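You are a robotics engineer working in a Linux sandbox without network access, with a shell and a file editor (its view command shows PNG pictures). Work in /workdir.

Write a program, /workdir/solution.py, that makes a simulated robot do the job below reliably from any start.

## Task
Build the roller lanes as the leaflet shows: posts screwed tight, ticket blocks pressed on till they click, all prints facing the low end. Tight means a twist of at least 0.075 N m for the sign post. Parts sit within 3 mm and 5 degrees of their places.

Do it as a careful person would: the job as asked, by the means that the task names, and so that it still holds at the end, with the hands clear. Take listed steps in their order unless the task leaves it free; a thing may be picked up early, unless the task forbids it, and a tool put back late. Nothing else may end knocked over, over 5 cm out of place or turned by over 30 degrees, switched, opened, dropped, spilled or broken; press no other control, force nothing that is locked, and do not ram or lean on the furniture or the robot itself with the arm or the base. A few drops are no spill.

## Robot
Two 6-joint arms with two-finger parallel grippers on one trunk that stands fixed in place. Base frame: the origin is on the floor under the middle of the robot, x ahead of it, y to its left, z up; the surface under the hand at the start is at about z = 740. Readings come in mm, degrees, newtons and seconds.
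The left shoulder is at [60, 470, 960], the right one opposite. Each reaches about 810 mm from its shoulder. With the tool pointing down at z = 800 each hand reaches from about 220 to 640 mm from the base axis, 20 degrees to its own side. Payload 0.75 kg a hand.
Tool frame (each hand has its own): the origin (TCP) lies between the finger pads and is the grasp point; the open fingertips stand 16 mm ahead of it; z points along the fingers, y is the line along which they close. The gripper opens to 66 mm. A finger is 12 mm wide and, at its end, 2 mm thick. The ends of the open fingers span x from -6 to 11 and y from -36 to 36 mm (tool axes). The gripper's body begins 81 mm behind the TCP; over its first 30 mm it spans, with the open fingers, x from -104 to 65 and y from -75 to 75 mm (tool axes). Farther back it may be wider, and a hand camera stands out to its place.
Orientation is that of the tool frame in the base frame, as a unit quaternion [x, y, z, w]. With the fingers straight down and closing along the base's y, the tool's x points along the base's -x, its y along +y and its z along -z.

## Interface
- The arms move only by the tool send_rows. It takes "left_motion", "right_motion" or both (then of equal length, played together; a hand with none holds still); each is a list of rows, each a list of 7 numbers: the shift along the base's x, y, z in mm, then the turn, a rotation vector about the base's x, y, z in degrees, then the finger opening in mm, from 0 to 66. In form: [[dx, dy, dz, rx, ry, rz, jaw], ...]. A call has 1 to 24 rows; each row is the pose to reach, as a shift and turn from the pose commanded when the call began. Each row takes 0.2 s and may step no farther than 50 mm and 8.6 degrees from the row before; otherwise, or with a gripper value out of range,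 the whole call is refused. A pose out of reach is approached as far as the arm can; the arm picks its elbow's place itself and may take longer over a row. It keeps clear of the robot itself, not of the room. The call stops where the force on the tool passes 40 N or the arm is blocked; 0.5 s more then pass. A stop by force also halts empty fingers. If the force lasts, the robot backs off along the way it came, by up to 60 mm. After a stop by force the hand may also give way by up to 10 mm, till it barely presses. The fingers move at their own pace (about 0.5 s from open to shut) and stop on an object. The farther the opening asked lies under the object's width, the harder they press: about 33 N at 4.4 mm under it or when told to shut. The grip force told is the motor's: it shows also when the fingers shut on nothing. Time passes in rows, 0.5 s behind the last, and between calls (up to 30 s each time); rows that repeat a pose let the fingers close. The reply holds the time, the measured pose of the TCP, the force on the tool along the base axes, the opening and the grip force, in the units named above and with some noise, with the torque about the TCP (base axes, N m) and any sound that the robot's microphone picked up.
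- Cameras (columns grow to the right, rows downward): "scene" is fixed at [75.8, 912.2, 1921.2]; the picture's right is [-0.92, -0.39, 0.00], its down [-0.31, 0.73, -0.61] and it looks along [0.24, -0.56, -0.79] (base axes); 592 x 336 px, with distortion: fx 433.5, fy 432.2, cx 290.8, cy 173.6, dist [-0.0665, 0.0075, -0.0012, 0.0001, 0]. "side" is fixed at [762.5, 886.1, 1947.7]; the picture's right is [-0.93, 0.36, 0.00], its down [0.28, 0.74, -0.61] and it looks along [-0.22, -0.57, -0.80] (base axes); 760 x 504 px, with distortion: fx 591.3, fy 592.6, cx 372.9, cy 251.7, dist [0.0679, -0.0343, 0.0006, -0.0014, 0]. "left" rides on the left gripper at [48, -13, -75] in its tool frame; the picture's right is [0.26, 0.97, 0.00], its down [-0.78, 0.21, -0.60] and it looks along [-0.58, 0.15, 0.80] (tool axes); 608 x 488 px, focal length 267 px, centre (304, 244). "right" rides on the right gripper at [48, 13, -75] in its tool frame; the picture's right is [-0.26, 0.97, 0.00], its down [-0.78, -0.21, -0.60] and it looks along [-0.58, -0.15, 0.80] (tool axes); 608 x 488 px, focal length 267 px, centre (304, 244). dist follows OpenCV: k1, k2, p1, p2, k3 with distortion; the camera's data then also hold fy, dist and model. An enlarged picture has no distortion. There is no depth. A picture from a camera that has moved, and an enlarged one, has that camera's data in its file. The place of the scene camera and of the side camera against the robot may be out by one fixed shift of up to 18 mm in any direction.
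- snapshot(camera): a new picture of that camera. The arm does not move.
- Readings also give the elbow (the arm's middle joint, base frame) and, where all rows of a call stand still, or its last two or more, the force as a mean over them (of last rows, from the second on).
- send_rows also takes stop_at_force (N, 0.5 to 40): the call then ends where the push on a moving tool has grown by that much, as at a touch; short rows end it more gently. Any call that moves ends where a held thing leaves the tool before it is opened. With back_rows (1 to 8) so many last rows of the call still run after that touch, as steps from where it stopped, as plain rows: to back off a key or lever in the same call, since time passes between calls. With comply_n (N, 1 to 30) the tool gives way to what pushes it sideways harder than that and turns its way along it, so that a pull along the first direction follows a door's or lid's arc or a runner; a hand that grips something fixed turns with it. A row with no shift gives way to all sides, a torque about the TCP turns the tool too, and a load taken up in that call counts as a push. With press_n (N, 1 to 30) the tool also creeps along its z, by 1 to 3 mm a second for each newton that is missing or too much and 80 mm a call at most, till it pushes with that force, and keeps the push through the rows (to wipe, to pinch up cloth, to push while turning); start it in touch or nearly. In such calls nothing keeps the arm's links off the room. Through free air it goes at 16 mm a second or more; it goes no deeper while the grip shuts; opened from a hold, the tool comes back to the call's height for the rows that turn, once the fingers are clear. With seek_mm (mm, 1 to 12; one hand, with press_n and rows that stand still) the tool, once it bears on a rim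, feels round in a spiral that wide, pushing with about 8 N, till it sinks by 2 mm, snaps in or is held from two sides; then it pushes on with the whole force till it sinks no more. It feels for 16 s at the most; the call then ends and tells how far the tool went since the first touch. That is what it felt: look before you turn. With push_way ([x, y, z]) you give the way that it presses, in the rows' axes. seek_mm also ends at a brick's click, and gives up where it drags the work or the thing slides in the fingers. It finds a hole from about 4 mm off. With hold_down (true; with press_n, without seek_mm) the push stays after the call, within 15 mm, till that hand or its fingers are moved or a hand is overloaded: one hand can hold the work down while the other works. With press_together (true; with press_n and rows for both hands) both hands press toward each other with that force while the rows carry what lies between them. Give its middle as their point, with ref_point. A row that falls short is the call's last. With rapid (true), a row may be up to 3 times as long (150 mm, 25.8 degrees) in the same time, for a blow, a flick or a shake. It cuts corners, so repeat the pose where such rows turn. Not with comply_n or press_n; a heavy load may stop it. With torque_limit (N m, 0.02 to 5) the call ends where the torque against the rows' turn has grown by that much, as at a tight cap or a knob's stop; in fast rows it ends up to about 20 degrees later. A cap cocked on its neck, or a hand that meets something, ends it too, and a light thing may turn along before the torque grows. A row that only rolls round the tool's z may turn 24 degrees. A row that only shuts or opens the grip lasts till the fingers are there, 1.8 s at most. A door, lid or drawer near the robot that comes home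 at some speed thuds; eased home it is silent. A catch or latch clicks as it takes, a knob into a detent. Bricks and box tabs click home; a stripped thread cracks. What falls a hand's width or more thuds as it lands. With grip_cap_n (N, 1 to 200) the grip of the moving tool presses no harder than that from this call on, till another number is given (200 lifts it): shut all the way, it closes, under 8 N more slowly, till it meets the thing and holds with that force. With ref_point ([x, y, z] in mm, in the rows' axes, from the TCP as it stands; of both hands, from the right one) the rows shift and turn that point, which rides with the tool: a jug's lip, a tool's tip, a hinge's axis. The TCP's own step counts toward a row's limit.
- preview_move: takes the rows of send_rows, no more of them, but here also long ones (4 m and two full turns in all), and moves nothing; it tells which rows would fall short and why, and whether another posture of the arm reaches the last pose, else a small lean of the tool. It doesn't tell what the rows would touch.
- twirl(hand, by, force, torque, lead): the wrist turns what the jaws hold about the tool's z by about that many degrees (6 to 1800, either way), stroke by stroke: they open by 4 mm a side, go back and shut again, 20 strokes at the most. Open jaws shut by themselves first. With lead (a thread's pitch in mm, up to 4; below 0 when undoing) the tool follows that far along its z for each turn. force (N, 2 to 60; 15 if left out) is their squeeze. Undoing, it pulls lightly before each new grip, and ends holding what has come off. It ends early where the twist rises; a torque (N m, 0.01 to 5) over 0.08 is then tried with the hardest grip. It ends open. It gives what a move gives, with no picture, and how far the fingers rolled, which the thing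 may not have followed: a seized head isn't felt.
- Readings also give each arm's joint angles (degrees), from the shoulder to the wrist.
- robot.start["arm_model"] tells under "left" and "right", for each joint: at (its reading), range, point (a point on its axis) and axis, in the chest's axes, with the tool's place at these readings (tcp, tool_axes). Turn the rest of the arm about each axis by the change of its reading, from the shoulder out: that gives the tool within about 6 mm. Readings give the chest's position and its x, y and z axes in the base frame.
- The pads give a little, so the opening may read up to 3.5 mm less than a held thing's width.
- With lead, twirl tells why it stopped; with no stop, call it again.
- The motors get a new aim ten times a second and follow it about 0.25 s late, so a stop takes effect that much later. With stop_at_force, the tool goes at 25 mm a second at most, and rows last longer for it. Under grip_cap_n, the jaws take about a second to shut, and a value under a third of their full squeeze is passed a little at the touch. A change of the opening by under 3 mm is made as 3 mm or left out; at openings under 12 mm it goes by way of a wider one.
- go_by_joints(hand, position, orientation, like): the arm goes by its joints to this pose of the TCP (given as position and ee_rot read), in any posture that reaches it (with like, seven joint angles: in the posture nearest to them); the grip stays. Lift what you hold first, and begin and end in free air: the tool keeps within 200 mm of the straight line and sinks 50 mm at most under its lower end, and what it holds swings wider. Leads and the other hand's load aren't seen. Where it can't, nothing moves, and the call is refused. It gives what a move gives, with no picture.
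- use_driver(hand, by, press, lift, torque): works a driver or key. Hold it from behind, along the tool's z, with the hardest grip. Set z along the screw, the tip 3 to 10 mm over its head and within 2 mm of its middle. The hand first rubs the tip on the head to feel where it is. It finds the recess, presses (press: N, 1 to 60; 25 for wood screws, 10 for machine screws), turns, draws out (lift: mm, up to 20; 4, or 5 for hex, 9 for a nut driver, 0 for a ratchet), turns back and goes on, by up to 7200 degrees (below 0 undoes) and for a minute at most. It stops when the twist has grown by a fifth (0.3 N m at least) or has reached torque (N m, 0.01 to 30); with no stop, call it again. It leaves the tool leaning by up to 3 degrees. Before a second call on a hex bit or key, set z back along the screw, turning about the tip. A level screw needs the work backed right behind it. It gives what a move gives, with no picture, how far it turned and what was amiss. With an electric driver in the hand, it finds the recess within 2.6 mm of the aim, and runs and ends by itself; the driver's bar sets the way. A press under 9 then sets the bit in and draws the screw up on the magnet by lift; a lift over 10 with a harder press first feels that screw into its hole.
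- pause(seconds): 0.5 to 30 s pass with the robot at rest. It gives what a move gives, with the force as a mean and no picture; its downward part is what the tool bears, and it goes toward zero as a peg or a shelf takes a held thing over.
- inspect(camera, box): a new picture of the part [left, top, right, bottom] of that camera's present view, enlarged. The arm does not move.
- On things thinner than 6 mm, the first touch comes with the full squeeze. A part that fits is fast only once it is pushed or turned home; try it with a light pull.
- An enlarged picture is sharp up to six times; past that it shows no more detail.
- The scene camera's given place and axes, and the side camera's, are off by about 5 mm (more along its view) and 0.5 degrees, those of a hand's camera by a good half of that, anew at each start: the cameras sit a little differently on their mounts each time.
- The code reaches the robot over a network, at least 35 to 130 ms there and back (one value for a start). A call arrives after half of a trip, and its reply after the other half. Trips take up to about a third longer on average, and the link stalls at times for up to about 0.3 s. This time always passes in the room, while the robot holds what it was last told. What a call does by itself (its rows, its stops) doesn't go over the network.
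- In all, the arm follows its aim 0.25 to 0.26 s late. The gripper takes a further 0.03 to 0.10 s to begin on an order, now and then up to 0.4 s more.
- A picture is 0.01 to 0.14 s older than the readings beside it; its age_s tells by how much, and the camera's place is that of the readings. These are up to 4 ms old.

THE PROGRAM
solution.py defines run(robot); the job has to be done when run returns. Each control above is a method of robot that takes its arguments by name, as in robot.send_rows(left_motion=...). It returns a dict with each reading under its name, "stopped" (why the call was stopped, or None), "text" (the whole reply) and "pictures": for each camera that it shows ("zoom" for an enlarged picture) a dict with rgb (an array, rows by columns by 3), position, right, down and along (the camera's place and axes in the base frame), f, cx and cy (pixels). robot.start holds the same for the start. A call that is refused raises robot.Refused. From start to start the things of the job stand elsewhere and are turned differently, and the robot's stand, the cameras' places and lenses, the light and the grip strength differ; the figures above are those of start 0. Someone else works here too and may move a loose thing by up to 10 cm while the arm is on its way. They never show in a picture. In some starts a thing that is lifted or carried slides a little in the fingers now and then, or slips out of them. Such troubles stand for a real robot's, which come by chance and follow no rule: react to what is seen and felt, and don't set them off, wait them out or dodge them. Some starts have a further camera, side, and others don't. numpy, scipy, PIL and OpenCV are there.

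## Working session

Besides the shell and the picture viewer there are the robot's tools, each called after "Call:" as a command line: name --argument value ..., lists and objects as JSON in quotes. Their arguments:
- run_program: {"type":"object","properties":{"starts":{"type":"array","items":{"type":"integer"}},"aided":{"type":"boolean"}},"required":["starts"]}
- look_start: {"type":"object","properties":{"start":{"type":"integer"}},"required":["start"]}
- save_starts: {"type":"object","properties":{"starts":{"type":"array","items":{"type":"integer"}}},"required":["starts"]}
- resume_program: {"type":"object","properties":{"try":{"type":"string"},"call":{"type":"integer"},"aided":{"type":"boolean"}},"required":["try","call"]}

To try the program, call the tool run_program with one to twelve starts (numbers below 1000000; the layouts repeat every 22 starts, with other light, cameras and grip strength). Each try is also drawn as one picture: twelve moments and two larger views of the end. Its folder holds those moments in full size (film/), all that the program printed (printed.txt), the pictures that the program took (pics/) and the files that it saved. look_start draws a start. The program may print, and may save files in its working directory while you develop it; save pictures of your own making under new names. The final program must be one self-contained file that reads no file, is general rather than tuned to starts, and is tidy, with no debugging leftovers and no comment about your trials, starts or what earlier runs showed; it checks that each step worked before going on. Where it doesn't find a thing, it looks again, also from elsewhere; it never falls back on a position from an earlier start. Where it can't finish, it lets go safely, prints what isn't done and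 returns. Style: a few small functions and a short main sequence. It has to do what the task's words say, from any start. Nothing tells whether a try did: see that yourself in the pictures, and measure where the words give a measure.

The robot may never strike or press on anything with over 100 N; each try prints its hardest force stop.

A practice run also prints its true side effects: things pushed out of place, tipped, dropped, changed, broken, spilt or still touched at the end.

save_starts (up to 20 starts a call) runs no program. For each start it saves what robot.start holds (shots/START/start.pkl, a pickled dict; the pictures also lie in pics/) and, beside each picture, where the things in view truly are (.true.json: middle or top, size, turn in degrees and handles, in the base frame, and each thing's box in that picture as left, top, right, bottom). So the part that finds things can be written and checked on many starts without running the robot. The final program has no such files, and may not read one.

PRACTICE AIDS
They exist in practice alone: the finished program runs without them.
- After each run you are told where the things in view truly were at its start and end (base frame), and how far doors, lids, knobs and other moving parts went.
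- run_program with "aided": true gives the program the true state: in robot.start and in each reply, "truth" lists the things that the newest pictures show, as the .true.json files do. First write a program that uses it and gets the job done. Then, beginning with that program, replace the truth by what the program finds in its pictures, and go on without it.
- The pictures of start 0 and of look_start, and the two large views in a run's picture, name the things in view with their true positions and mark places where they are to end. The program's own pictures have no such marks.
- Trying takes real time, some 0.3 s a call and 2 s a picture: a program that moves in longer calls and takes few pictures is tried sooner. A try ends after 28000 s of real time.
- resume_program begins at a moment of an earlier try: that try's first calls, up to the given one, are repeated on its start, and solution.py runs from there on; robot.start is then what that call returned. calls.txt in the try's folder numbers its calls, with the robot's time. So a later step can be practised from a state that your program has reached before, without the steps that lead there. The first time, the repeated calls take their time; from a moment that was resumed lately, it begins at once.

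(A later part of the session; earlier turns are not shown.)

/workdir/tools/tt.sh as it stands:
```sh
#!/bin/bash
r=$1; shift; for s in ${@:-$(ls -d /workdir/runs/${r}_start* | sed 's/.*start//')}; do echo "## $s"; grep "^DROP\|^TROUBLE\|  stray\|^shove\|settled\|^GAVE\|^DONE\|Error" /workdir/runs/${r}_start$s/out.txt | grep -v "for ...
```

Call:
run_program --starts '[170,171,172,173,174,175,188,181]' --aided false

```text
start 170: the program ran to its end; ended at 6994 s after 2677 calls; force stops 0; side effects: none; picture: runs/055_start170/film.png
truly, at the start (base frame, mm): lane deck middle [530.0, -18.0, 756.0], turned -83.0 degrees; side rail middle [437.0, -190.0, 778.0], turned -92.0 degrees; side rail middle [435.0, -240.0, 778.0], turned -92.0 degrees; side rail middle [434.0, -290.0, 778.0], turned -92.0 degrees; roller middle [321.0, 394.0, 751.0], turned 89.0 degrees; roller middle [324.0, 204.0, 751.0], turned 175.0 degrees; roller middle [711.0, 307.0, 751.0], turned 150.0 degrees; roller middle [548.0, 352.0, 757.0], turned -90.0 degrees; roller middle [319.0, 59.0, 751.0], turned 99.0 degrees; roller middle [342.0, 266.0, 754.0], turned 25.0 degrees; roller middle [496.0, 228.0, 757.0], turned -90.0 degrees; roller middle [681.0, 163.0, 751.0], turned -166.0 degrees; front stop middle [346.0, -373.0, 774.0], turned -92.0 degrees; front stop middle [396.0, -374.0, 774.0], turned -92.0 degrees; header sign middle [717.0, -335.0, 765.0], turned 145.0 degrees; sign post middle [472.0, -352.0, 815.0], turned -92.0 degrees
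truly, at the end (base frame, mm): lane deck middle [441.0, 19.0, 756.0], turned -86.0 degrees; side rail middle [434.0, 115.0, 784.0], turned -86.0 degrees; side rail middle [441.0, 19.0, 784.0], turned -86.0 degrees; side rail middle [449.0, -77.0, 784.0], turned -86.0 degrees; roller middle [321.0, 394.0, 751.0], turned 89.0 degrees; roller middle [529.0, -23.0, 795.0], turned -85.0 degrees; roller middle [426.0, 65.0, 785.0], turned 94.0 degrees; roller middle [548.0, 352.0, 757.0], turned -90.0 degrees; roller middle [522.0, 72.0, 795.0], turned 94.0 degrees; roller middle [474.0, 68.0, 790.0], turned 94.0 degrees; roller middle [433.0, -31.0, 785.0], turned -86.0 degrees; roller middle [481.0, -27.0, 790.0], turned 95.0 degrees; front stop middle [346.0, -373.0, 774.0], turned -92.0 degrees; front stop middle [396.0, -375.0, 774.0], turned -92.0 degrees; header sign middle [717.0, -335.0, 765.0], turned 145.0 degrees; sign post middle [563.0, 76.0, 821.0], turned -9.0 degrees
Not done: set roller, set roller, set yellow block, set orange block, set stop, set stop, set header
GAVE UP

start 171: the program ran to its end; ended at 2487 s after 1323 calls; force stops 0; side effects: none; picture: runs/055_start171/film.png
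truly, at the start (base frame, mm): lane deck middle [448.0, 117.0, 756.0], turned -93.0 degrees; side rail middle [473.0, -128.0, 778.0], turned -101.0 degrees; side rail middle [464.0, -177.0, 778.0], turned -101.0 degrees; side rail middle [454.0, -226.0, 778.0], turned -101.0 degrees; roller middle [322.0, 405.0, 751.0], turned -58.0 degrees; roller middle [351.0, 511.0, 755.0], turned -10.0 degrees; roller middle [522.0, 566.0, 751.0], turned -10.0 degrees; roller middle [677.0, 252.0, 751.0], turned 92.0 degrees; roller middle [652.0, 474.0, 751.0], turned 70.0 degrees; roller middle [444.0, 328.0, 757.0], turned -90.0 degrees; roller middle [496.0, 328.0, 757.0], turned -90.0 degrees; roller middle [548.0, 328.0, 757.0], turned -90.0 degrees; front stop middle [355.0, -293.0, 774.0], turned -101.0 degrees; front stop middle [404.0, -303.0, 774.0], turned -101.0 degrees; header sign middle [757.0, -298.0, 765.0], turned -71.0 degrees; sign post middle [482.0, -292.0, 815.0], turned -101.0 degrees
truly, at the end (base frame, mm): lane deck middle [448.0, 118.0, 756.0], turned -93.0 degrees; side rail middle [444.0, 22.0, 783.0], turned -93.0 degrees; side rail middle [448.0, 118.0, 783.0], turned -93.0 degrees; side rail middle [452.0, 213.0, 783.0], turned -93.0 degrees; roller middle [534.0, 160.0, 795.0], turned -93.0 degrees; roller middle [487.0, 162.0, 790.0], turned 87.0 degrees; roller middle [530.0, 64.0, 795.0], turned -92.0 degrees; roller middle [386.0, 72.0, 780.0], turned -93.0 degrees; roller middle [439.0, 165.0, 785.0], turned -93.0 degrees; roller middle [433.0, 71.0, 785.0], turned 87.0 degrees; roller middle [390.0, 167.0, 780.0], turned -93.0 degrees; roller middle [482.0, 67.0, 790.0], turned -92.0 degrees; front stop middle [352.0, 75.0,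 797.0], turned 88.0 degrees; front stop middle [356.0, 171.0, 797.0], turned -93.0 degrees; header sign middle [572.0, 111.0, 886.0], turned -93.0 degrees; sign post middle [572.0, 64.0, 821.0], turned -34.0 degrees
DONE 2

start 172: the program ran to its end; ended at 2082 s after 1191 calls; force stops 0; side effects: none; picture: runs/055_start172/film.png
truly, at the start (base frame, mm): lane deck middle [515.0, 10.0, 756.0], turned 102.0 degrees; side rail middle [474.0, -183.0, 778.0], turned -89.0 degrees; side rail middle [475.0, -233.0, 778.0], turned -89.0 degrees; side rail middle [477.0, -283.0, 778.0], turned -89.0 degrees; roller middle [392.0, 352.0, 757.0], turned -90.0 degrees; roller middle [387.0, 462.0, 751.0], turned 165.0 degrees; roller middle [526.0, 353.0, 757.0], turned 91.0 degrees; roller middle [469.0, 210.0, 757.0], turned 99.0 degrees; roller middle [318.0, 35.0, 751.0], turned -87.0 degrees; roller middle [317.0, 207.0, 751.0], turned -48.0 degrees; roller middle [311.0, 330.0, 751.0], turned -112.0 degrees; roller middle [619.0, 226.0, 751.0], turned 63.0 degrees; front stop middle [394.0, -370.0, 774.0], turned -89.0 degrees; front stop middle [444.0, -369.0, 774.0], turned -89.0 degrees; header sign middle [723.0, -318.0, 765.0], turned 33.0 degrees; sign post middle [518.0, -342.0, 815.0], turned -89.0 degrees
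truly, at the end (base frame, mm): lane deck middle [419.0, -3.0, 756.0], turned 89.0 degrees; side rail middle [419.0, 93.0, 783.0], turned 90.0 degrees; side rail middle [418.0, -99.0, 783.0], turned 90.0 degrees; side rail middle [418.0, -3.0, 783.0], turned 90.0 degrees; roller middle [430.0, -53.0, 785.0], turned 90.0 degrees; roller middle [478.0, -52.0, 780.0], turned -90.0 degrees; roller middle [383.0, 45.0, 790.0], turned 89.0 degrees; roller middle [478.0, 45.0, 780.0], turned 89.0 degrees; roller middle [382.0, -52.0, 790.0], turned 90.0 degrees; roller middle [430.0, 46.0, 785.0], turned 89.0 degrees; roller middle [335.0, 47.0, 795.0], turned 89.0 degrees; roller middle [334.0, -52.0, 795.0], turned -91.0 degrees; front stop middle [512.0, -52.0, 797.0], turned 90.0 degrees; front stop middle [513.0, 46.0, 797.0], turned -90.0 degrees; header sign middle [294.0, -1.0, 886.0], turned 90.0 degrees; sign post middle [292.0, -50.0, 821.0], turned -48.0 degrees
DONE 0

start 173: the program ran to its end; ended at 2311 s after 1231 calls; force stops 0; side effects: none; picture: runs/055_start173/film.png
truly, at the start (base frame, mm): lane deck middle [489.0, -122.0, 756.0], turned -86.0 degrees; side rail middle [484.0, -292.0, 778.0], turned -88.0 degrees; side rail middle [486.0, -342.0, 778.0], turned -88.0 degrees; side rail middle [488.0, -392.0, 778.0], turned -88.0 degrees; roller middle [338.0, 300.0, 751.0], turned 92.0 degrees; roller middle [667.0, 213.0, 751.0], turned 176.0 degrees; roller middle [484.0, 319.0, 756.0], turned -116.0 degrees; roller middle [311.0, 269.0, 751.0], turned -98.0 degrees; roller middle [452.0, 13.0, 751.0], turned -155.0 degrees; roller middle [305.0, 114.0, 751.0], turned -57.0 degrees; roller middle [678.0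, 141.0, 751.0], turned 153.0 degrees; roller middle [575.0, 314.0, 756.0], turned 36.0 degrees; front stop middle [406.0, -480.0, 774.0], turned -88.0 degrees; front stop middle [456.0, -478.0, 774.0], turned -88.0 degrees; header sign middle [569.0, -617.0, 765.0], turned 157.0 degrees; sign post middle [530.0, -450.0, 815.0], turned -88.0 degrees
truly, at the end (base frame, mm): lane deck middle [457.0, -129.0, 756.0], turned -88.0 degrees; side rail middle [454.0, -32.0, 783.0], turned -88.0 degrees; side rail middle [457.0, -128.0, 783.0], turned -88.0 degrees; side rail middle [460.0, -224.0, 783.0], turned -88.0 degrees; roller middle [444.0, -80.0, 785.0], turned -88.0 degrees; roller middle [491.0, -80.0, 790.0], turned 92.0 degrees; roller middle [495.0, -174.0, 790.0], turned 92.0 degrees; roller middle [447.0, -176.0, 785.0], turned 92.0 degrees; roller middle [399.0, -177.0, 780.0], turned -88.0 degrees; roller middle [542.0, -172.0, 795.0], turned 92.0 degrees; roller middle [395.0, -81.0, 780.0], turned 92.0 degrees; roller middle [540.0, -77.0, 795.0], turned -88.0 degrees; front stop middle [362.0, -83.0, 797.0], turned 92.0 degrees; front stop middle [365.0, -179.0, 797.0], turned 92.0 degrees; header sign middle [581.0, -124.0, 886.0], turned -88.0 degrees; sign post middle [581.0, -76.0, 821.0], turned 16.0 degrees
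DONE 2

start 174: the program ran to its end; ended at 2167 s after 1166 calls; force stops 0; side effects: none; picture: runs/055_start174/film.png
truly, at the start (base frame, mm): lane deck middle [409.0, 143.0, 756.0], turned -78.0 degrees; side rail middle [397.0, -55.0, 778.0], turned -90.0 degrees; side rail middle [398.0, -105.0, 778.0], turned -90.0 degrees; side rail middle [398.0, -155.0, 778.0], turned -90.0 degrees; roller middle [342.0, 502.0, 757.0], turned -90.0 degrees; roller middle [296.0, 613.0, 751.0], turned 43.0 degrees; roller middle [590.0, 573.0, 751.0], turned -148.0 degrees; roller middle [498.0, 502.0, 757.0], turned -90.0 degrees; roller middle [288.0, 269.0, 751.0], turned -15.0 degrees; roller middle [406.0, 636.0, 751.0], turned -41.0 degrees; roller middle [446.0, 378.0, 757.0], turned -90.0 degrees; roller middle [675.0, 97.0, 751.0], turned 173.0 degrees; front stop middle [313.0, -240.0, 774.0], turned -90.0 degrees; front stop middle [363.0, -240.0, 774.0], turned -90.0 degrees; header sign middle [701.0, -235.0, 765.0], turned 59.0 degrees; sign post middle [438.0, -215.0, 815.0], turned -90.0 degrees
truly, at the end (base frame, mm): lane deck middle [408.0, 144.0, 756.0], turned -78.0 degrees; side rail middle [409.0, 144.0, 783.0], turned -78.0 degrees; side rail middle [388.0, 237.0, 783.0], turned -78.0 degrees; side rail middle [428.0, 50.0, 783.0], turned -78.0 degrees; roller middle [407.0, 94.0, 785.0], turned 102.0 degrees; roller middle [481.0, 209.0, 795.0], turned -78.0 degrees; roller middle [500.0, 114.0, 795.0], turned 101.0 degrees; roller middle [360.0, 84.0, 780.0], turned 101.0 degrees; roller middle [339.0, 177.0, 780.0], turned -78.0 degrees; roller middle [434.0, 197.0, 790.0], turned 102.0 degrees; roller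 middle [453.0, 105.0, 790.0], turned 102.0 degrees; roller middle [387.0, 187.0, 785.0], turned -78.0 degrees; front stop middle [307.0, 171.0, 797.0], turned -78.0 degrees; front stop middle [327.0, 76.0, 797.0], turned 101.0 degrees; header sign middle [530.0, 169.0, 886.0], turned -78.0 degrees; sign post middle [521.0, 217.0, 821.0], turned 5.0 degrees
DONE 2

start 175: the program ran to its end; ended at 2400 s after 1370 calls; force stops 0; side effects: none; picture: runs/055_start175/film.png
truly, at the start (base frame, mm): lane deck middle [526.0, 44.0, 756.0], turned -92.0 degrees; side rail middle [496.0, -126.0, 778.0], turned -85.0 degrees; side rail middle [500.0, -175.0, 778.0], turned -85.0 degrees; side rail middle [504.0, -225.0, 778.0], turned -85.0 degrees; roller middle [380.0, 345.0, 751.0], turned -73.0 degrees; roller middle [650.0, 505.0, 751.0], turned -176.0 degrees; roller middle [726.0, 382.0, 751.0], turned -135.0 degrees; roller middle [515.0, 534.0, 751.0], turned -170.0 degrees; roller middle [444.0, 271.0, 757.0], turned -92.0 degrees; roller middle [496.0, 270.0, 757.0], turned -92.0 degrees; roller middle [623.0, 310.0, 757.0], turned 94.0 degrees; roller middle [443.0, 443.0, 757.0], turned 0.0 degrees; front stop middle [427.0, -317.0, 774.0], turned -85.0 degrees; front stop middle [476.0, -313.0, 774.0], turned -85.0 degrees; header sign middle [788.0, -303.0, 765.0], turned 176.0 degrees; sign post middle [549.0, -282.0, 815.0], turned -85.0 degrees
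truly, at the end (base frame, mm): lane deck middle [462.0, 72.0, 756.0], turned -91.0 degrees; side rail middle [460.0, -24.0, 783.0], turned -91.0 degrees; side rail middle [461.0, 72.0, 783.0], turned -92.0 degrees; side rail middle [464.0, 169.0, 783.0], turned -92.0 degrees; roller middle [547.0, 118.0, 795.0], turned -91.0 degrees; roller middle [545.0, 22.0, 795.0], turned 89.0 degrees; roller middle [401.0, 26.0, 780.0], turned 89.0 degrees; roller middle [499.0, 120.0, 790.0], turned -91.0 degrees; roller middle [497.0, 23.0, 790.0], turned 89.0 degrees; roller middle [450.0, 121.0, 785.0], turned -92.0 degrees; roller middle [403.0, 121.0, 780.0], turned 89.0 degrees; roller middle [449.0, 23.0, 785.0], turned 89.0 degrees; front stop middle [367.0, 28.0, 797.0], turned 89.0 degrees; front stop middle [369.0, 124.0, 797.0], turned -91.0 degrees; header sign middle [586.0, 69.0, 886.0], turned -91.0 degrees; sign post middle [587.0, 22.0, 821.0], turned -124.0 degrees
DONE 3

start 188: the program ran to its end; ended at 2034 s after 1071 calls; force stops 0; side effects: none; picture: runs/055_start188/film.png
truly, at the start (base frame, mm): lane deck middle [579.0, 37.0, 756.0], turned -81.0 degrees; side rail middle [539.0, -160.0, 778.0], turned -93.0 degrees; side rail middle [536.0, -210.0, 778.0], turned -93.0 degrees; side rail middle [534.0, -260.0, 778.0], turned -93.0 degrees; roller middle [519.0, 287.0, 757.0], turned -99.0 degrees; roller middle [501.0, 470.0, 756.0], turned -103.0 degrees; roller middle [546.0, 402.0, 757.0], turned -90.0 degrees; roller middle [648.0, 512.0, 751.0], turned -36.0 degrees; roller middle [372.0, 363.0, 751.0], turned 134.0 degrees; roller middle [445.0, 222.0, 757.0], turned 21.0 degrees; roller middle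 [733.0, 235.0, 751.0], turned -93.0 degrees; roller middle [598.0, 278.0, 757.0], turned -90.0 degrees; front stop middle [444.0, -341.0, 774.0], turned -93.0 degrees; front stop middle [494.0, -343.0, 774.0], turned -93.0 degrees; header sign middle [759.0, -295.0, 765.0], turned 88.0 degrees; sign post middle [570.0, -322.0, 815.0], turned -93.0 degrees
truly, at the end (base frame, mm): lane deck middle [474.0, 68.0, 756.0], turned -83.0 degrees; side rail middle [462.0, 163.0, 784.0], turned -83.0 degrees; side rail middle [474.0, 68.0, 784.0], turned -83.0 degrees; side rail middle [487.0, -27.0, 784.0], turned -83.0 degrees; roller middle [469.0, 18.0, 785.0], turned -83.0 degrees; roller middle [504.0, 120.0, 790.0], turned -82.0 degrees; roller middle [552.0, 126.0, 795.0], turned 97.0 degrees; roller middle [564.0, 29.0, 795.0], turned -83.0 degrees; roller middle [517.0, 24.0, 790.0], turned -83.0 degrees; roller middle [456.0, 113.0, 785.0], turned -83.0 degrees; roller middle [792.0, 172.0, 751.0], turned -12.0 degrees; roller middle [421.0, 11.0, 780.0], turned -83.0 degrees; front stop middle [444.0, -341.0, 774.0], turned -93.0 degrees; front stop middle [494.0, -343.0, 774.0], turned -93.0 degrees; header sign middle [517.0, -537.0, 765.0], turned -93.0 degrees; sign post middle [593.0, 132.0, 821.0], turned 21.0 degrees
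Not done: set roller, set yellow block, set orange block, set stop, set stop, set header
GAVE UP

start 181: the program ran to its end; ended at 2357 s after 1299 calls; force stops 0; side effects: none; picture: runs/055_start181/film.png
truly, at the start (base frame, mm): lane deck middle [503.0, 1.0, 756.0], turned 89.0 degrees; side rail middle [578.0, -180.0, 778.0], turned -106.0 degrees; side rail middle [564.0, -228.0, 778.0], turned -106.0 degrees; side rail middle [550.0, -276.0, 778.0], turned -106.0 degrees; roller middle [316.0, 353.0, 751.0], turned -113.0 degrees; roller middle [372.0, 495.0, 751.0], turned 23.0 degrees; roller middle [561.0, 459.0, 751.0], turned -51.0 degrees; roller middle [539.0, 335.0, 757.0], turned -90.0 degrees; roller middle [382.0, 211.0, 757.0], turned -90.0 degrees; roller middle [318.0, -95.0, 751.0], turned 111.0 degrees; roller middle [486.0, 211.0, 757.0], turned -90.0 degrees; roller middle [538.0, 211.0, 757.0], turned -90.0 degrees; front stop middle [444.0, -334.0, 774.0], turned -106.0 degrees; front stop middle [492.0, -348.0, 774.0], turned -106.0 degrees; header sign middle [538.0, -495.0, 765.0], turned -173.0 degrees; sign post middle [571.0, -345.0, 815.0], turned -106.0 degrees
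truly, at the end (base frame, mm): lane deck middle [416.0, -6.0, 756.0], turned 90.0 degrees; side rail middle [416.0, -102.0, 783.0], turned 90.0 degrees; side rail middle [416.0, 90.0, 783.0], turned 90.0 degrees; side rail middle [415.0, -6.0, 783.0], turned 90.0 degrees; roller middle [380.0, -55.0, 790.0], turned 90.0 degrees; roller middle [428.0, -54.0, 785.0], turned 90.0 degrees; roller middle [331.0, -54.0, 795.0], turned -90.0 degrees; roller middle [428.0, 43.0, 785.0], turned 90.0 degrees; roller middle [332.0, 43.0, 795.0], turned -91.0 degrees; roller middle [476.0, -53.0, 780.0], turned -90.0 degrees; roller middle [380.0, 43.0, 790.0], turned -91.0 degrees; roller middle [476.0, 44.0, 780.0], turned -90.0 degrees; front stop middle [510.0, -53.0, 797.0], turned 90.0 degrees; front stop middle [510.0, 43.0, 797.0], turned -90.0 degrees; header sign middle [291.0, -6.0, 886.0], turned 90.0 degrees; sign post middle [290.0, -54.0, 821.0], turned -154.0 degrees
DONE 1
```

```bash
cd /workdir/tools; ./tt.sh 055 2>&1 | cut -c1-220 | head -150
```

```text
## 170
 stray roller 0.82 [321 57 751] [-0.12 -0.09 -0. 0.02 -0.09 -0.14 -0.01 0.05 0.41 0.82]| stray roller 0.84 [321 58 751 ] [ 0. -0.01 0.06 0.01 -0.1 -0.14 -0.04 0.01 0.79 0.84]| stray roller 0.77 [326 202 753] [ 0.05 -0.06
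## 171
 settled [-0.72 0.26 -0.92] 23|T the fingers missed the roller | settled [-0.4 0.38 -0.12] 23|T something is in the way to the orange block | stray orange block 1.01 [279 84 755] [0.39 0.75 1.01]|DONE troubles 2|
## 172
 settled [-1.17 0.77 1.63] 24|DONE troubles 0|
## 173
T the right arm was stopped: stopped in row 4 (right hand): the held thing left the tool| stray rail 0.83 [ 490 -395 795] [ 0.83 0.01 -0.07 0.27 0.82]|T the roller is not where it was |DONE troubles 2|
## 174
 settled [-0.55 0.49 -0.18] 23|T the left arm was stopped: stopped in row 5 (left hand): the held thing left the tool|T the left arm was stopped: stopped in row 9 (left hand): the held thing left the tool| stray yellow b
## 175
T the left arm was stopped: stopped in row 8 (left hand): the held thing left the tool|T the roller is not where it was |T the left arm was stopped: stopped in row 4 (left hand): the held thing left the tool|DONE trouble
## 181
T the stop doesn't go in |DONE troubles 1|
## 188
T the roller is not where it was |T the roller is out of reach |T the roller is out of reach |T the roller is out of reach |T the roller is out of reach |T the roller is out of reach |GAVE UP|
```

```bash
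cd /workdir; wc -l src/*.py; cat src/m_main.py
```

```text
   102 src/a_geom.py
    97 src/b_shapes.py
    45 src/c_parts.py
   212 src/d_arm.py
   200 src/e_sight.py
    30 src/f_calib.py
   188 src/g_world.py
   215 src/h_find.py
   213 src/i_plan.py
   386 src/j_bench.py
   329 src/k_skills.py
   225 src/l_fasten.py
   109 src/m_main.py
  2351 total


# ---------------------------------------------------------------- the job

ATTEMPTS = 16


def stand_back(bench):
    """Frees both hands from whatever they were doing; only a part from the holder that is needed next stays held."""
    for arm in sorted(bench.arms, key=lambda arm: bool(bench.held(arm))):
        with suppress(Trouble):
            arm.mishaps.append(arm.tool)
            arm.relax()
            if bench.held(arm) and arm.width < 1.2:
                bench.forget(bench.held(arm))
            if bench.held(arm):
                arm.line(raised(arm, arm.tool, 40), pace=6)
            elif length(arm.miss(arm.home)) > 30:
                arm.grip(min(arm.width + 12, 66) if arm.jaw == 0 else arm.jaw)
                withdraw(arm)
    for arm in bench.arms:
        thing = bench.held(arm)
        needed = thing and thing.kind.name in SEATS["holder"] and thing.kind is undone(bench)[0][0]
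        if thing and not (needed and bench.troubles < 2):
            get_rid_of(bench, thing)
        bench.park(arm)
        arm.grip(0 if bench.held(arm) else 66)


def look_over(bench):
    """Finds out anew where everything is; the first time the arms are calibrated as well."""
    if bench.things:
        stand_back(bench)
    else:
        for arm in bench.arms:
            snap(arm)
            arm.swing(arm.home)
    views = overview(bench)
    for arm in bench.arms:
        balance(arm, views)
    if not bench.things:
        learn_arms(bench, views)
    find_missing(bench, views, take_stock(bench, views))
    checkpoint(bench, "stock")


def undone(bench):
    """The steps of the leaflet that are still open: the kind of part, its seat and the part if it is in there."""
    return [(kind, seat, part) for kind, seat, part in bench.seats(bench.one("deck"))
            if not part or (kind.name in FASTENINGS and not part.fast)]


def check_unit(bench):
    """Looks at the unit from all sides; a loose part that isn't true in its seat counts as lost."""
    deck = bench.one("deck")
    views = aligned(bench, look_round(bench, deck.middle))
    parts = [part for _, _, part in bench.seats(deck) if part and not part.fast]
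    for part in parts:
        hiders = [(bench.whole(deck, part), deck.place)]
        fit = Fit(views, part.shape, part.place, (3, 3, 3, 4, 4, 4), (8, 5, 3, 2, 2), hiders)
        say("  check", part.kind.name, "%.2f" % fit.share, fit.count, step_of(inverse(part.place) @ fit.place))
        if fit.share < 0.55 or not part.kind.sits(fit.place, part.place):
            bench.forget(part)
    show(views[::4], [(bench.whole(deck), deck.place)])
    if names := [part.kind.name for part in parts if part not in bench.things]:
        raise Trouble("the %s doesn't sit well" % names[0])


def build(bench):
    if undone(bench) and not any(map(bench.held, bench.arms)):
        make_room(bench, undone(bench)[0][0])
        checkpoint(bench, "deck")
    while steps := undone(bench):
        kind, seat, part = steps[0]
        if part:
            FASTENINGS[kind.name](bench, part)
        else:
            install(bench, kind, seat)
        if part and not part.fast:
            raise Trouble("the %s isn't fast" % kind.name)
        if kind.shape in (STOP, HEADER):
            check_unit(bench)
        bench.troubles = 0
        checkpoint(bench, kind.name)
    for arm in bench.arms:
        bench.park(arm)


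def give_up(bench):
    """Lays down what is held, takes the hands away and tells what is left to do."""
    with suppress(Exception):
        stand_back(bench)
    steps = undone(bench) if bench.all("deck") else []
    words = [("fasten " if part else "set ") + kind.name for kind, _, part in steps]
    print("Not done:", ", ".join(words) or ("taking the hands away" if bench.all("deck") else "the whole job"))


def run(robot):
    bench = Bench(robot)
    for _ in range(ATTEMPTS):
        try:
            look_over(bench)
            return build(bench)
        except Exception as trouble:
            print("Trouble:", trouble)
            bench.troubles += 1
        if bench.troubles == len(HEADINGS):
            break
    give_up(bench)
```

```bash
cd /workdir; cat src/j_bench.py
```

```text
# ---------------------------------------------------------------- knowing the table

SEATS = {"holder": {"rail": [flat(x, 0, 0) for x in (0, 50, 100)], "post": [flat(x, 40, 0) for x in (160, 215)],
                    "stop": [flat(185, y, -12) for y in (-35, -85)]},
         "deck": {"post": [flat(x, STUD_LINE, 0) for x in LANES], "rail": [flat(x, 0, 0) for x in RAIL_LINES],
                  "roller": [flat(x, *axle) for axle in AXLES for x in LANES],
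                  "yellow block": [flat(LANES[0], PIN_LINE, 0)], "orange block": [flat(LANES[1], PIN_LINE, 0)],
                  "stop": [flat(x, STOP_LINE, 6) for x in LANES], "header": [flat(0, STUD_LINE, 100)]}}
COUNTS = {"yellow block": 1, "orange block": 1, "header": 1, "roller": 8, "rail": 3, "post": 2, "stop": 2}
SURVEY = [(270, 430, 0), (420, 430, 0), (500, 420, 22), (480, 150, 22), (410, 160, 0), (270, 150, 0)]
HEADINGS = (0, 0, 20, -20, 10)
IN_REACH = length((abs(GRID) - SHOULDER)[..., :2]) < 840


class Bench:
    """The two arms and all that is known of the table."""

    def __init__(self, robot):
        self.robot, self.arms = robot, [Arm(robot, "left"), Arm(robot, "right")]
        self.things, self.traces = [], {name: [] for name in COUNTS}
        self.ground, self.table, self.troubles = TABLE, None, 0

    def other(self, arm):
        return self.arms[arm is self.arms[0]]

    def nearer(self, thing):
        return min(self.arms, key=lambda arm: length(arm.shoulder - thing.middle))

    def all(self, name):
        return [thing for thing in self.things if thing.kind.name == name]

    def one(self, name):
        for thing in self.all(name):
            return thing
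        raise Trouble("the %s is not to be seen" % name)

    def seats(self, fixture):
        """A fixture's seats in the leaflet's order, the far ones of a step first: kind, seat and what is in it."""
        for name, seats in SEATS[fixture.kind.name].items():
            parts = [thing for thing in self.all(name) if thing.fixture is fixture]
            for seat in sorted(seats, key=lambda seat: -(fixture.place @ seat)[0, 3]):
                there = (part for part in parts if abs(part.local - seat)[:3, 3].max() < 1)
                yield KINDS[name], seat, next(there, None)

    def by_deck(self, thing):
        return DECK.distance(carry(inverse(self.one("deck").place), [thing.middle]))[0] < 40

    def forget(self, thing):
        self.things.remove(thing)
        self.traces[thing.kind.name].append(thing.middle)

    def recall(self, thing):
        self.things.append(thing)
        self.traces[thing.kind.name].pop()

    def held(self, arm):
        return next((thing for thing in self.things if thing.fixture is arm), None)

    def lying(self, *without):
        return [thing for thing in self.things if thing not in without and thing.fixture not in (*self.arms, *without)]

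    def loose(self):
        return [thing for thing in self.things if thing.kind.entry and not thing.fixture]

    def missing(self):
        return [KINDS[name] for name, count in COUNTS.items() for _ in range(count - len(self.all(name)))]

    def floors(self):
        return heights([thing for thing in self.things if not thing.kind.entry])

    def open_table(self, edge, berth):
        """The cells in reach that keep so far from the table's edge, and from what is not part of the job."""
        return IN_REACH * (grown(1 - self.table, edge) == 0) * (grown(self.ground, berth) == TABLE)

    def relief(self, *without):
        return Relief(self.lying(*without), self.ground)

    def hiders(self, near, *without):
        return [(thing.shape, thing.place) for thing in self.lying(*without) if length(thing.middle - near) < 200]

    def whole(self, fixture, *without):
        """A fixture's shape with all that sits in it."""
        return sum((thing.shape.at(thing.local) for thing in self.things
                    if thing.fixture is fixture and thing not in without), fixture.shape)

    def bulk(self, arm):
        """Points on a hand and on what it holds, in the tool frame."""
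        loads = [carry(thing.local, thing.shape.cloud[::2]) for thing in self.things if thing.fixture is arm]
        return np.vstack([fingers(round(arm.width)).cloud[::3], PALM_POINTS, *loads])

    def go(self, arm, goal):
        other = self.other(arm)
        aloft = [(thing.shape, thing.place) for thing in self.things if thing.fixture is other]
        aloft.append((hand(round(other.width)), other.tool))
        travel(arm, goal, Relief(self.lying(), self.ground, aloft), self.bulk(arm))

    def park(self, arm):
        if length(arm.miss(arm.home)) > 30:
            self.go(arm, arm.home)


def snap(arm, part=None):
    reply = arm.robot.inspect(camera=arm.side, box=list(part)) if part else arm.robot.snapshot(camera=arm.side)
    return View(arm, reply["pictures"]["zoom" if part else arm.side])


def level(where, z):
    return flat(*where[:2, 3], z, yaw_of(where))


def viewpoint(arm, target, heading, lean, toward, distance):
    """A tool pose whose camera sees a target over the finger tips."""
    tool = pointing((0, 0, 0), heading, lean, toward)
    return shifted(tool, target - tool[:3, :3] @ (arm.lens[:3, 3] + distance * unit([-0.32, 0.08 * arm.sign, 1])))


def tour(bench, poses):
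    """Pictures from some poses for each arm, while the other one keeps away."""
    views = []
    for arm in bench.arms:
        bench.park(bench.other(arm))
        for tool in poses(arm):
            bench.go(arm, tool)
            views.append(snap(arm).behind(bench.held(arm)))
    return views


def overview(bench):
    """Pictures of the whole table, from other headings when a trouble persists."""
    heading = HEADINGS[bench.troubles]
    return tour(bench, lambda arm: [raised(arm, pointing((x, arm.sign * y, 1090), heading, lean), 0)
                                    for x, y, lean in SURVEY])


def table_in(views):
    """The cells that show wood, and those of the whole table top."""
    wood = mosaic(views, ["wood"], TABLE) > 0.5
    return wood, filled(np.argwhere(patches(wood, 14, 16000))[:, ::-1])


def round_about(arm, deck):
    """Ten unlike poses from which an arm's camera sees the deck."""
    draws = np.random.default_rng(2).uniform((-50, -50, -200, 0, -110, 230), (50, 50, 70, 35, 20, 400), (1500, 6))
    tools = (viewpoint(arm, deck[:3, 3] + (x, y, 0), arm.sign * heading, lean, arm.sign * toward, distance)
             for x, y, heading, lean, toward, distance in draws)
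    tools = (tool for tool in tools if tool[2, 3] > 930 and tool[0, 3] < 600 and arm.spare(tool) > 8)
    return sorted(itertools.islice(tools, 10), key=lambda tool: arm.joints(tool)[5])


def look_round(bench, point):
    spot = flat(*point[:2], DECK_TOP)
    return tour(bench, lambda arm: [raised(arm, tool, 70) for tool in round_about(arm, spot)[::2]])


def aligned(bench, views):
    """The same views without the arm's error, which the deck tells where enough of it shows."""
    shape, place = bench.whole(bench.one("deck")), bench.one("deck").place
    for view in (view for view in views if len(view.samples(shape, place)[0]) > 150):
        fit = best_fit([view], shape, place, [flat_lattice(9, 9, 2, 3)], (2, 2, 2, 0.6, 0.6, 0.8))
        say("    align", "%.2f" % fit.share, fit.count, step_of(inverse(place) @ fit.place))
        if fit.share > 0.5:
            view.read = view.arm.joints(place @ inverse(fit.place) @ view.tool) - view.arm.offsets
    return views


def learn_arms(bench, views):
    """Calibrates both arms on the deck, which some first views show."""
    outline = carry(KINDS["deck"].rests[0], DECK.cloud)
    deck = level(best_cover(mosaic(views, KINDS["deck"].colours, DECK_TOP) * table_in(views)[1], outline)[1], DECK_TOP)
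    views, free = tour(bench, lambda arm: round_about(arm, deck)), (20, 20, 20, 5, 5, 5)
    for steps in (flat_lattice(48, 29, 8, 5), flat_lattice(12, 9, 2, 3)):
        fits = [best_fit([view], DECK, deck, [steps], free, reaches=(16, 10, 6, 4, 3, 2, 2)) for view in views]
        turned = [Fit([view], DECK, fit.place @ flat(0, 0, 0, 180), free, (4, 3, 2)) for view, fit in zip(views, fits)]
        say("  flip", sum(fit.count for fit in fits), sum(fit.count for fit in turned), np.array([fit.share for fit in fits]))
        if sum(fit.count for fit in turned) > sum(fit.count for fit in fits):
            fits, deck = turned, deck @ flat(0, 0, 0, 180)
        sights = [sight_of(view, fit) for view, fit in zip(views, fits) if fit.share > 0.6]
        if min(sum(view.arm is arm for view, _, _ in sights) for arm in bench.arms) < 3:
            raise Trouble("the deck is not to be seen")
        deck = calibrate(bench.arms, sights, deck)


def find_furniture(bench, views):
    """Finds the table top, the fixtures, the mat and, as rising ground, whatever else stands there."""
    wood, bench.table = table_in(views)
    find_fixture(bench, views, KINDS["deck"], bench.table)
    hiders, mat = [(thing.shape, thing.place) for thing in bench.lying()], KINDS["mat"]
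    free = bench.table * (heights(bench.lying()) == TABLE)
    bench.things += [Thing(mat, place) for _, place in locate(views, mat, TRAY, 1, free, heights([]), hiders)[:1]]
    free = bench.table * (heights(bench.all("deck") + bench.all("mat")) == TABLE)
    find_fixture(bench, views, KINDS["holder"], free)
    strange = patches(bench.table * ~wood * (grown(bench.floors(), 10) == TABLE), 60, 20000)
    bench.ground = TABLE + 2 * CELL * cv2.distanceTransform(strange, cv2.DIST_L2, 3)


def take_stock(bench, views):
    """Finds all that lies in plain view, and gives the finds and the earlier places that are in doubt."""
    earlier, doubtful = bench.loose(), []
    bench.things = [thing for thing in bench.things if thing.fixture or thing.kind.name in SEATS]
    find_furniture(bench, views)
    for kind in dict.fromkeys(bench.missing()):
        taken = heights([thing for thing in bench.lying() if thing.kind.name != "mat"]) > TABLE
        grey = "grey" in kind.colours
        free = ~taken * (bench.open_table(16, 70) if grey else bench.open_table(0, 6))
        hiders, count = [(thing.shape, thing.place) for thing in bench.lying()], bench.missing().count(kind)
        for score, place in locate(views, kind, kind.from_afar, count, free, bench.floors(), hiders):
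            thing = Thing(kind, place)
            new = bench.traces[kind.name] and all(old.stray or length(old.middle - thing.middle) > 9 for old in earlier)
            unsure = grey or (new or bench.troubles > 1) and (score < SURE or bench.by_deck(thing))
            (doubtful if unsure else bench.things).append(thing)
    return doubtful + [old for old in earlier
                       if all(length(old.middle - thing.middle) > 25 for thing in bench.all(old.kind.name))]


def find_fixture(bench, views, kind, free):
    if not bench.all(kind.name):
        bench.things.append(Thing(kind, np.eye(4)))
        if kind.name == "holder":
            bench.things += [Thing(part, seat, bench.things[-1]) for part, seat, _ in bench.seats(bench.things[-1])]
    fixture = bench.one(kind.name)
    places = locate(views, kind, bench.whole(fixture), 1, free, heights([]), ())
    if not places:
        raise Trouble("the %s is not to be seen" % kind.name)
    fixture.local = level(places[0][1], DECK_TOP if kind.name == "deck" else HOLDER_TOP)


def find_stray(bench, views, kind, doubtful, spot, radius):
    """Looks round a spot for a missing part: among doubtful finds, in the empty seats and on top of things."""
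    views = views + aligned(bench, look_round(bench, spot))
    things, free = bench.lying(), bench.open_table(0, 30) * (length((GRID - spot)[..., :2]) < radius)
    hiders = [(thing.shape, thing.place) for thing in things]
    homes = [Thing(kind, seat, fixture) for fixture in map(bench.one, SEATS)
             for part, seat, there in bench.seats(fixture) if part is kind and not there]
    homes += [thing for thing in doubtful if thing.kind is kind and thing not in things]
    found = [make_out(views, kind, [thing.place], hiders) for thing in homes]
    for _ in range(2 * free.any()):
        if guesses := hunt(views, kind, things, free):
            found.append(make_out(views, kind, guesses, hiders))
            things.append(Thing(kind, found[-1][1]))
    found = [(score, place) for score, place in found
             if all(length(carry(place - known.place, kind.pivot)) > 10 for known in bench.all(kind.name))]
    score, place = max(found, key=lambda find: find[0], default=(0, np.eye(4)))
    say("  stray", kind.name, "%.2f" % score, carry(place, kind.middle), np.array([score for score, _ in found]))
    show(sorted(views, key=lambda view: len(view.samples(kind.shape, place, hiders)[0]))[-2:], [(kind.shape, place)], hiders)
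    if score > LIKELY - 0.04 * max(bench.troubles - 1, 0):
        seated = (home for home in homes if kind.sits(place, home.place) and not home.stray)
        return next(seated, Thing(kind, place, stray=True))


def find_missing(bench, views, doubtful):
    """Looks for missing parts where such were last seen, later everywhere, and once more where they seem to be."""
    for kind in bench.missing():
        areas = [(spot, 220) for spot in bench.traces[kind.name][:-3:-1]]
        for spot, radius in areas + [(bench.one("deck").middle, np.inf)] * (bench.troubles > 1 or not areas):
            thing = find_stray(bench, aligned(bench, views), kind, doubtful, spot, radius)
            if thing and thing.stray and length((thing.middle - spot)[:2]) > 70:
                thing = find_stray(bench, views, kind, doubtful + [thing], thing.middle, 130)
            if thing:
                bench.things.append(thing)
                break


def wider_view(bench, view, shape, place):
    """A picture from a pose near by that shows more of a shape; the hand comes back after it."""
    arm, here, trial = view.arm, view.tool, copy(view)

    def worth(tool):
        trial.read = arm.joints(tool) - arm.offsets
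        shown = min(len(trial.samples(shape, place)[0]), 450)
        return shown - length((tool - here)[:3, 3]) / 2 - 4 * length(turn_of(tool @ inverse(here)))

    tools = [shifted(here, step[:3] + 80 * UP) @ pose(by=step[3] * Y)
             for step in lattice((80, 80, 25, 20), (3, 3, 2, 3))]
    relief, bulk = bench.relief(), bench.bulk(arm)
    tools = [tool for tool in tools if arm.spare(tool) > 3 and relief.room(carry(tool, bulk)) > 25]
    bench.go(arm, max(tools, key=worth, default=here))
    view = snap(arm).behind(bench.held(arm))
    bench.go(arm, here)
    return view


def sight_fixture(bench, view, fixture):
    """A fixture's pose as a hand's camera shows it, which cancels the arm's own error there."""
    shape, views = bench.whole(fixture), [view.behind(bench.held(view.arm))]
    if len(views[0].samples(shape, fixture.place)[0]) < 260:
        views.insert(0, wider_view(bench, views[0], shape, fixture.place))
    lattices = flat_lattice(9, 9, 2, 3), flat_lattice(21, 17, 7, 9)
    fit = best_fit(views, shape, fixture.place, lattices, (2, 2, 2, 0.6, 0.6, 0.8))
    say("  fixture", fixture.kind.name, len(views), "%.2f" % fit.share, fit.count, step_of(inverse(fixture.place) @ fit.place))
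    show(views, [(shape, fit.place)])
    if fit.share < 0.4:
        raise Trouble("the %s is not where it was" % fixture.kind.name)
    if len(views) > 1:
        fit = Fit(views[1:], shape, fit.place, (1, 1, 1, 0.05, 0.05, 0.05))
    fixture.local = level(fit.place, fixture.local[2, 3])
    return fit.place


def sight_part(views, thing, hiders, spread=(4, 4, 2.5, 1.5, 1.5, 4)):
    """The pose of a loose part, or of one in the other hand."""
    guess = flat(*thing.middle, yaw_of(thing.place))
    shape = thing.shape.at(inverse(guess) @ thing.place)
    fit = best_fit(views, shape, guess, [flat_lattice(10, 11, 8, 5)], spread, hiders, (8, 5, 3, 2, 2))
    if fit.share < 0.5 and thing.fixture:
        swung = fit_held(views, thing.shape.at(thing.local), thing.fixture.tool, hiders).place
        fit = Fit(views, shape, swung @ inverse(thing.fixture.tool) @ guess, spread, (12, 8, 5, 3, 2, 2), hiders)
    say("  part", thing.kind.name, "%.2f" % fit.share, fit.count, step_of(inverse(guess) @ fit.place))
    show(views, [(shape, fit.place)], hiders)
    if fit.share < 0.5:
        raise Trouble("the %s is not where it was" % thing.kind.name)
    return fit.place @ inverse(guess) @ thing.place


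def side_view(bench, thing):
    """A picture of a held part from the other hand, and the pose of the hand that showed it; both hands come back."""
    arm, other, here = thing.fixture, bench.other(thing.fixture), thing.fixture.tool
    bench.park(other)
    other.grip(66)
    bench.go(arm, pointing((420, 30 * arm.sign, 1000), 0))
    bench.go(other, viewpoint(other, thing.middle, 80 * arm.sign, 50, 80 * arm.sign, 260))
    view, there = snap(other), arm.tool
    bench.park(other)
    bench.go(arm, here)
    return view, there


def fit_held(views, shape, tool, hiders=()):
    """The fingers centre a part, but it can slide along the pads and swing; the less so, the likelier."""
    spread = 3, 0.6, 3, 0.8, 4, 0.8
    starts = scan(views[-1], shape, tool, lattice((1.5, 2, 3, 2, 0, 0), (3, 11, 5, 7, 1, 1)), hiders, 3)
    fits = [Fit(views, shape, start, spread, (5, 3, 2, 2), hiders) for start in starts]
    fits.append(best_fit(views, shape, tool, [lattice((10, 0, 8, 0, 14, 0), (17, 1, 9, 1, 23, 1))], spread, hiders))
    fit = max(fits, key=lambda fit: fit.count * fit.share / max(length((fit.place - tool)[:3, 3]) + 22, 25))
    return challenge(views, shape, fit, lattice((18, 0, 16, 0, 42, 0), (25, 1, 23, 1, 43, 1)), spread, hiders)


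def sight_held(bench, views, thing):
    """Finds where a part really sits in the fingers; in doubt the other hand has a look as well."""
    if views[0].width < 1.2:
        raise Trouble("the %s has slipped out" % thing.kind.name)
    thing.local = stepped(np.eye(4), step_of(thing.local @ thing.grip) * [1, 0, 1, 0, 1, 0]) @ inverse(thing.grip)
    shape, tool = thing.shape.at(thing.local), views[0].tool
    fit = side = fit_held(views, shape, tool)
    say("  held", thing.kind.name, "%.2f" % fit.share, fit.count, step_of(inverse(tool) @ fit.place))
    show(views, [(shape, fit.place)])
    if fit.share < DOUBTFUL:
        view, there = side_view(bench, thing)
        side = fit_held([view], shape, there, [(hand(round(views[0].width)), there)])
        say("  side", thing.kind.name, "%.2f" % side.share, side.count, step_of(inverse(there) @ side.place))
        show([view], [(shape, side.place)], [(hand(round(views[0].width)), there)])
        if side.share > 0.6:
            steps = lattice((4, 0, 4, 0, 0, 0), (9, 1, 9, 1, 1, 1))
            fit = best_fit(views, shape, tool @ inverse(there) @ side.place, [steps], (2, 0.6, 2, 0.8, 1, 0.8))
            say("  both", thing.kind.name, "%.2f" % fit.share, fit.count, step_of(inverse(tool) @ fit.place))
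    if max(fit.share, side.share - 0.2) < 0.4:
        raise Trouble("the %s can't be made out in the hand" % thing.kind.name)
    thing.local = inverse(tool) @ fit.place @ thing.local


def examine(bench, thing):
    """Reads from close by which way round a printed part lies."""
    kind, relief, looks = thing.kind, bench.relief(), []
    pairs, scores = list(zip(kind.marks[::2], kind.marks[1::2])), 0
    for arm, heading, lean, toward in itertools.product(bench.arms, range(0, 360, 30), (0, 20, 40), range(0, 360, 45)):
        tool = viewpoint(arm, thing.middle, heading, lean, toward, 230)
        square = min(max(facing(tool @ arm.lens, thing.place, mark) for mark in pair) for pair in pairs)
        if square > 0.35 and arm.spare(tool) > 6 and relief.admits(tool, 66, 25):
            looks.append((min(square, 0.65) - strain(arm, tool) / 20, arm, tool))
    for _, arm, tool in sorted(looks, key=lambda look: -look[0])[:40:min(len(looks) // 4 + 1, 10)]:
        bench.park(bench.other(arm))
        arm.grip(66)
        bench.go(arm, tool)
        pixel = carry(inverse(arm.lens) @ inverse(arm.tool), thing.middle)[:2] * 267 / 220 + (304, 244)
        half = 30 + 1.2 * length(kind.shape.cloud - kind.middle).max()
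        view = snap(arm, np.clip([pixel - half, pixel + half], 0, (608, 488)).astype(int).ravel().tolist())
        place = sight_part([view], thing, bench.hiders(thing.middle, thing))
        pivot = np.mean([mark[0] for mark in kind.marks[:2]], 0)
        twins = [place @ about(pivot, by) for by in (0 * Z, 180 * Z, 180 * X, 180 * Y)[:2 * len(pairs)]]
        scores += np.array([marks_agree(view, kind, twin) for twin in twins])
        say("  marks", np.array(scores))
        if max(scores) > max(len(pairs) - 0.5, sorted(scores)[-2] + 1):
            thing.local, thing.examined = twins[np.argmax(scores)], True
            return
    raise Trouble("the print of the %s can't be made out" % kind.name)
```

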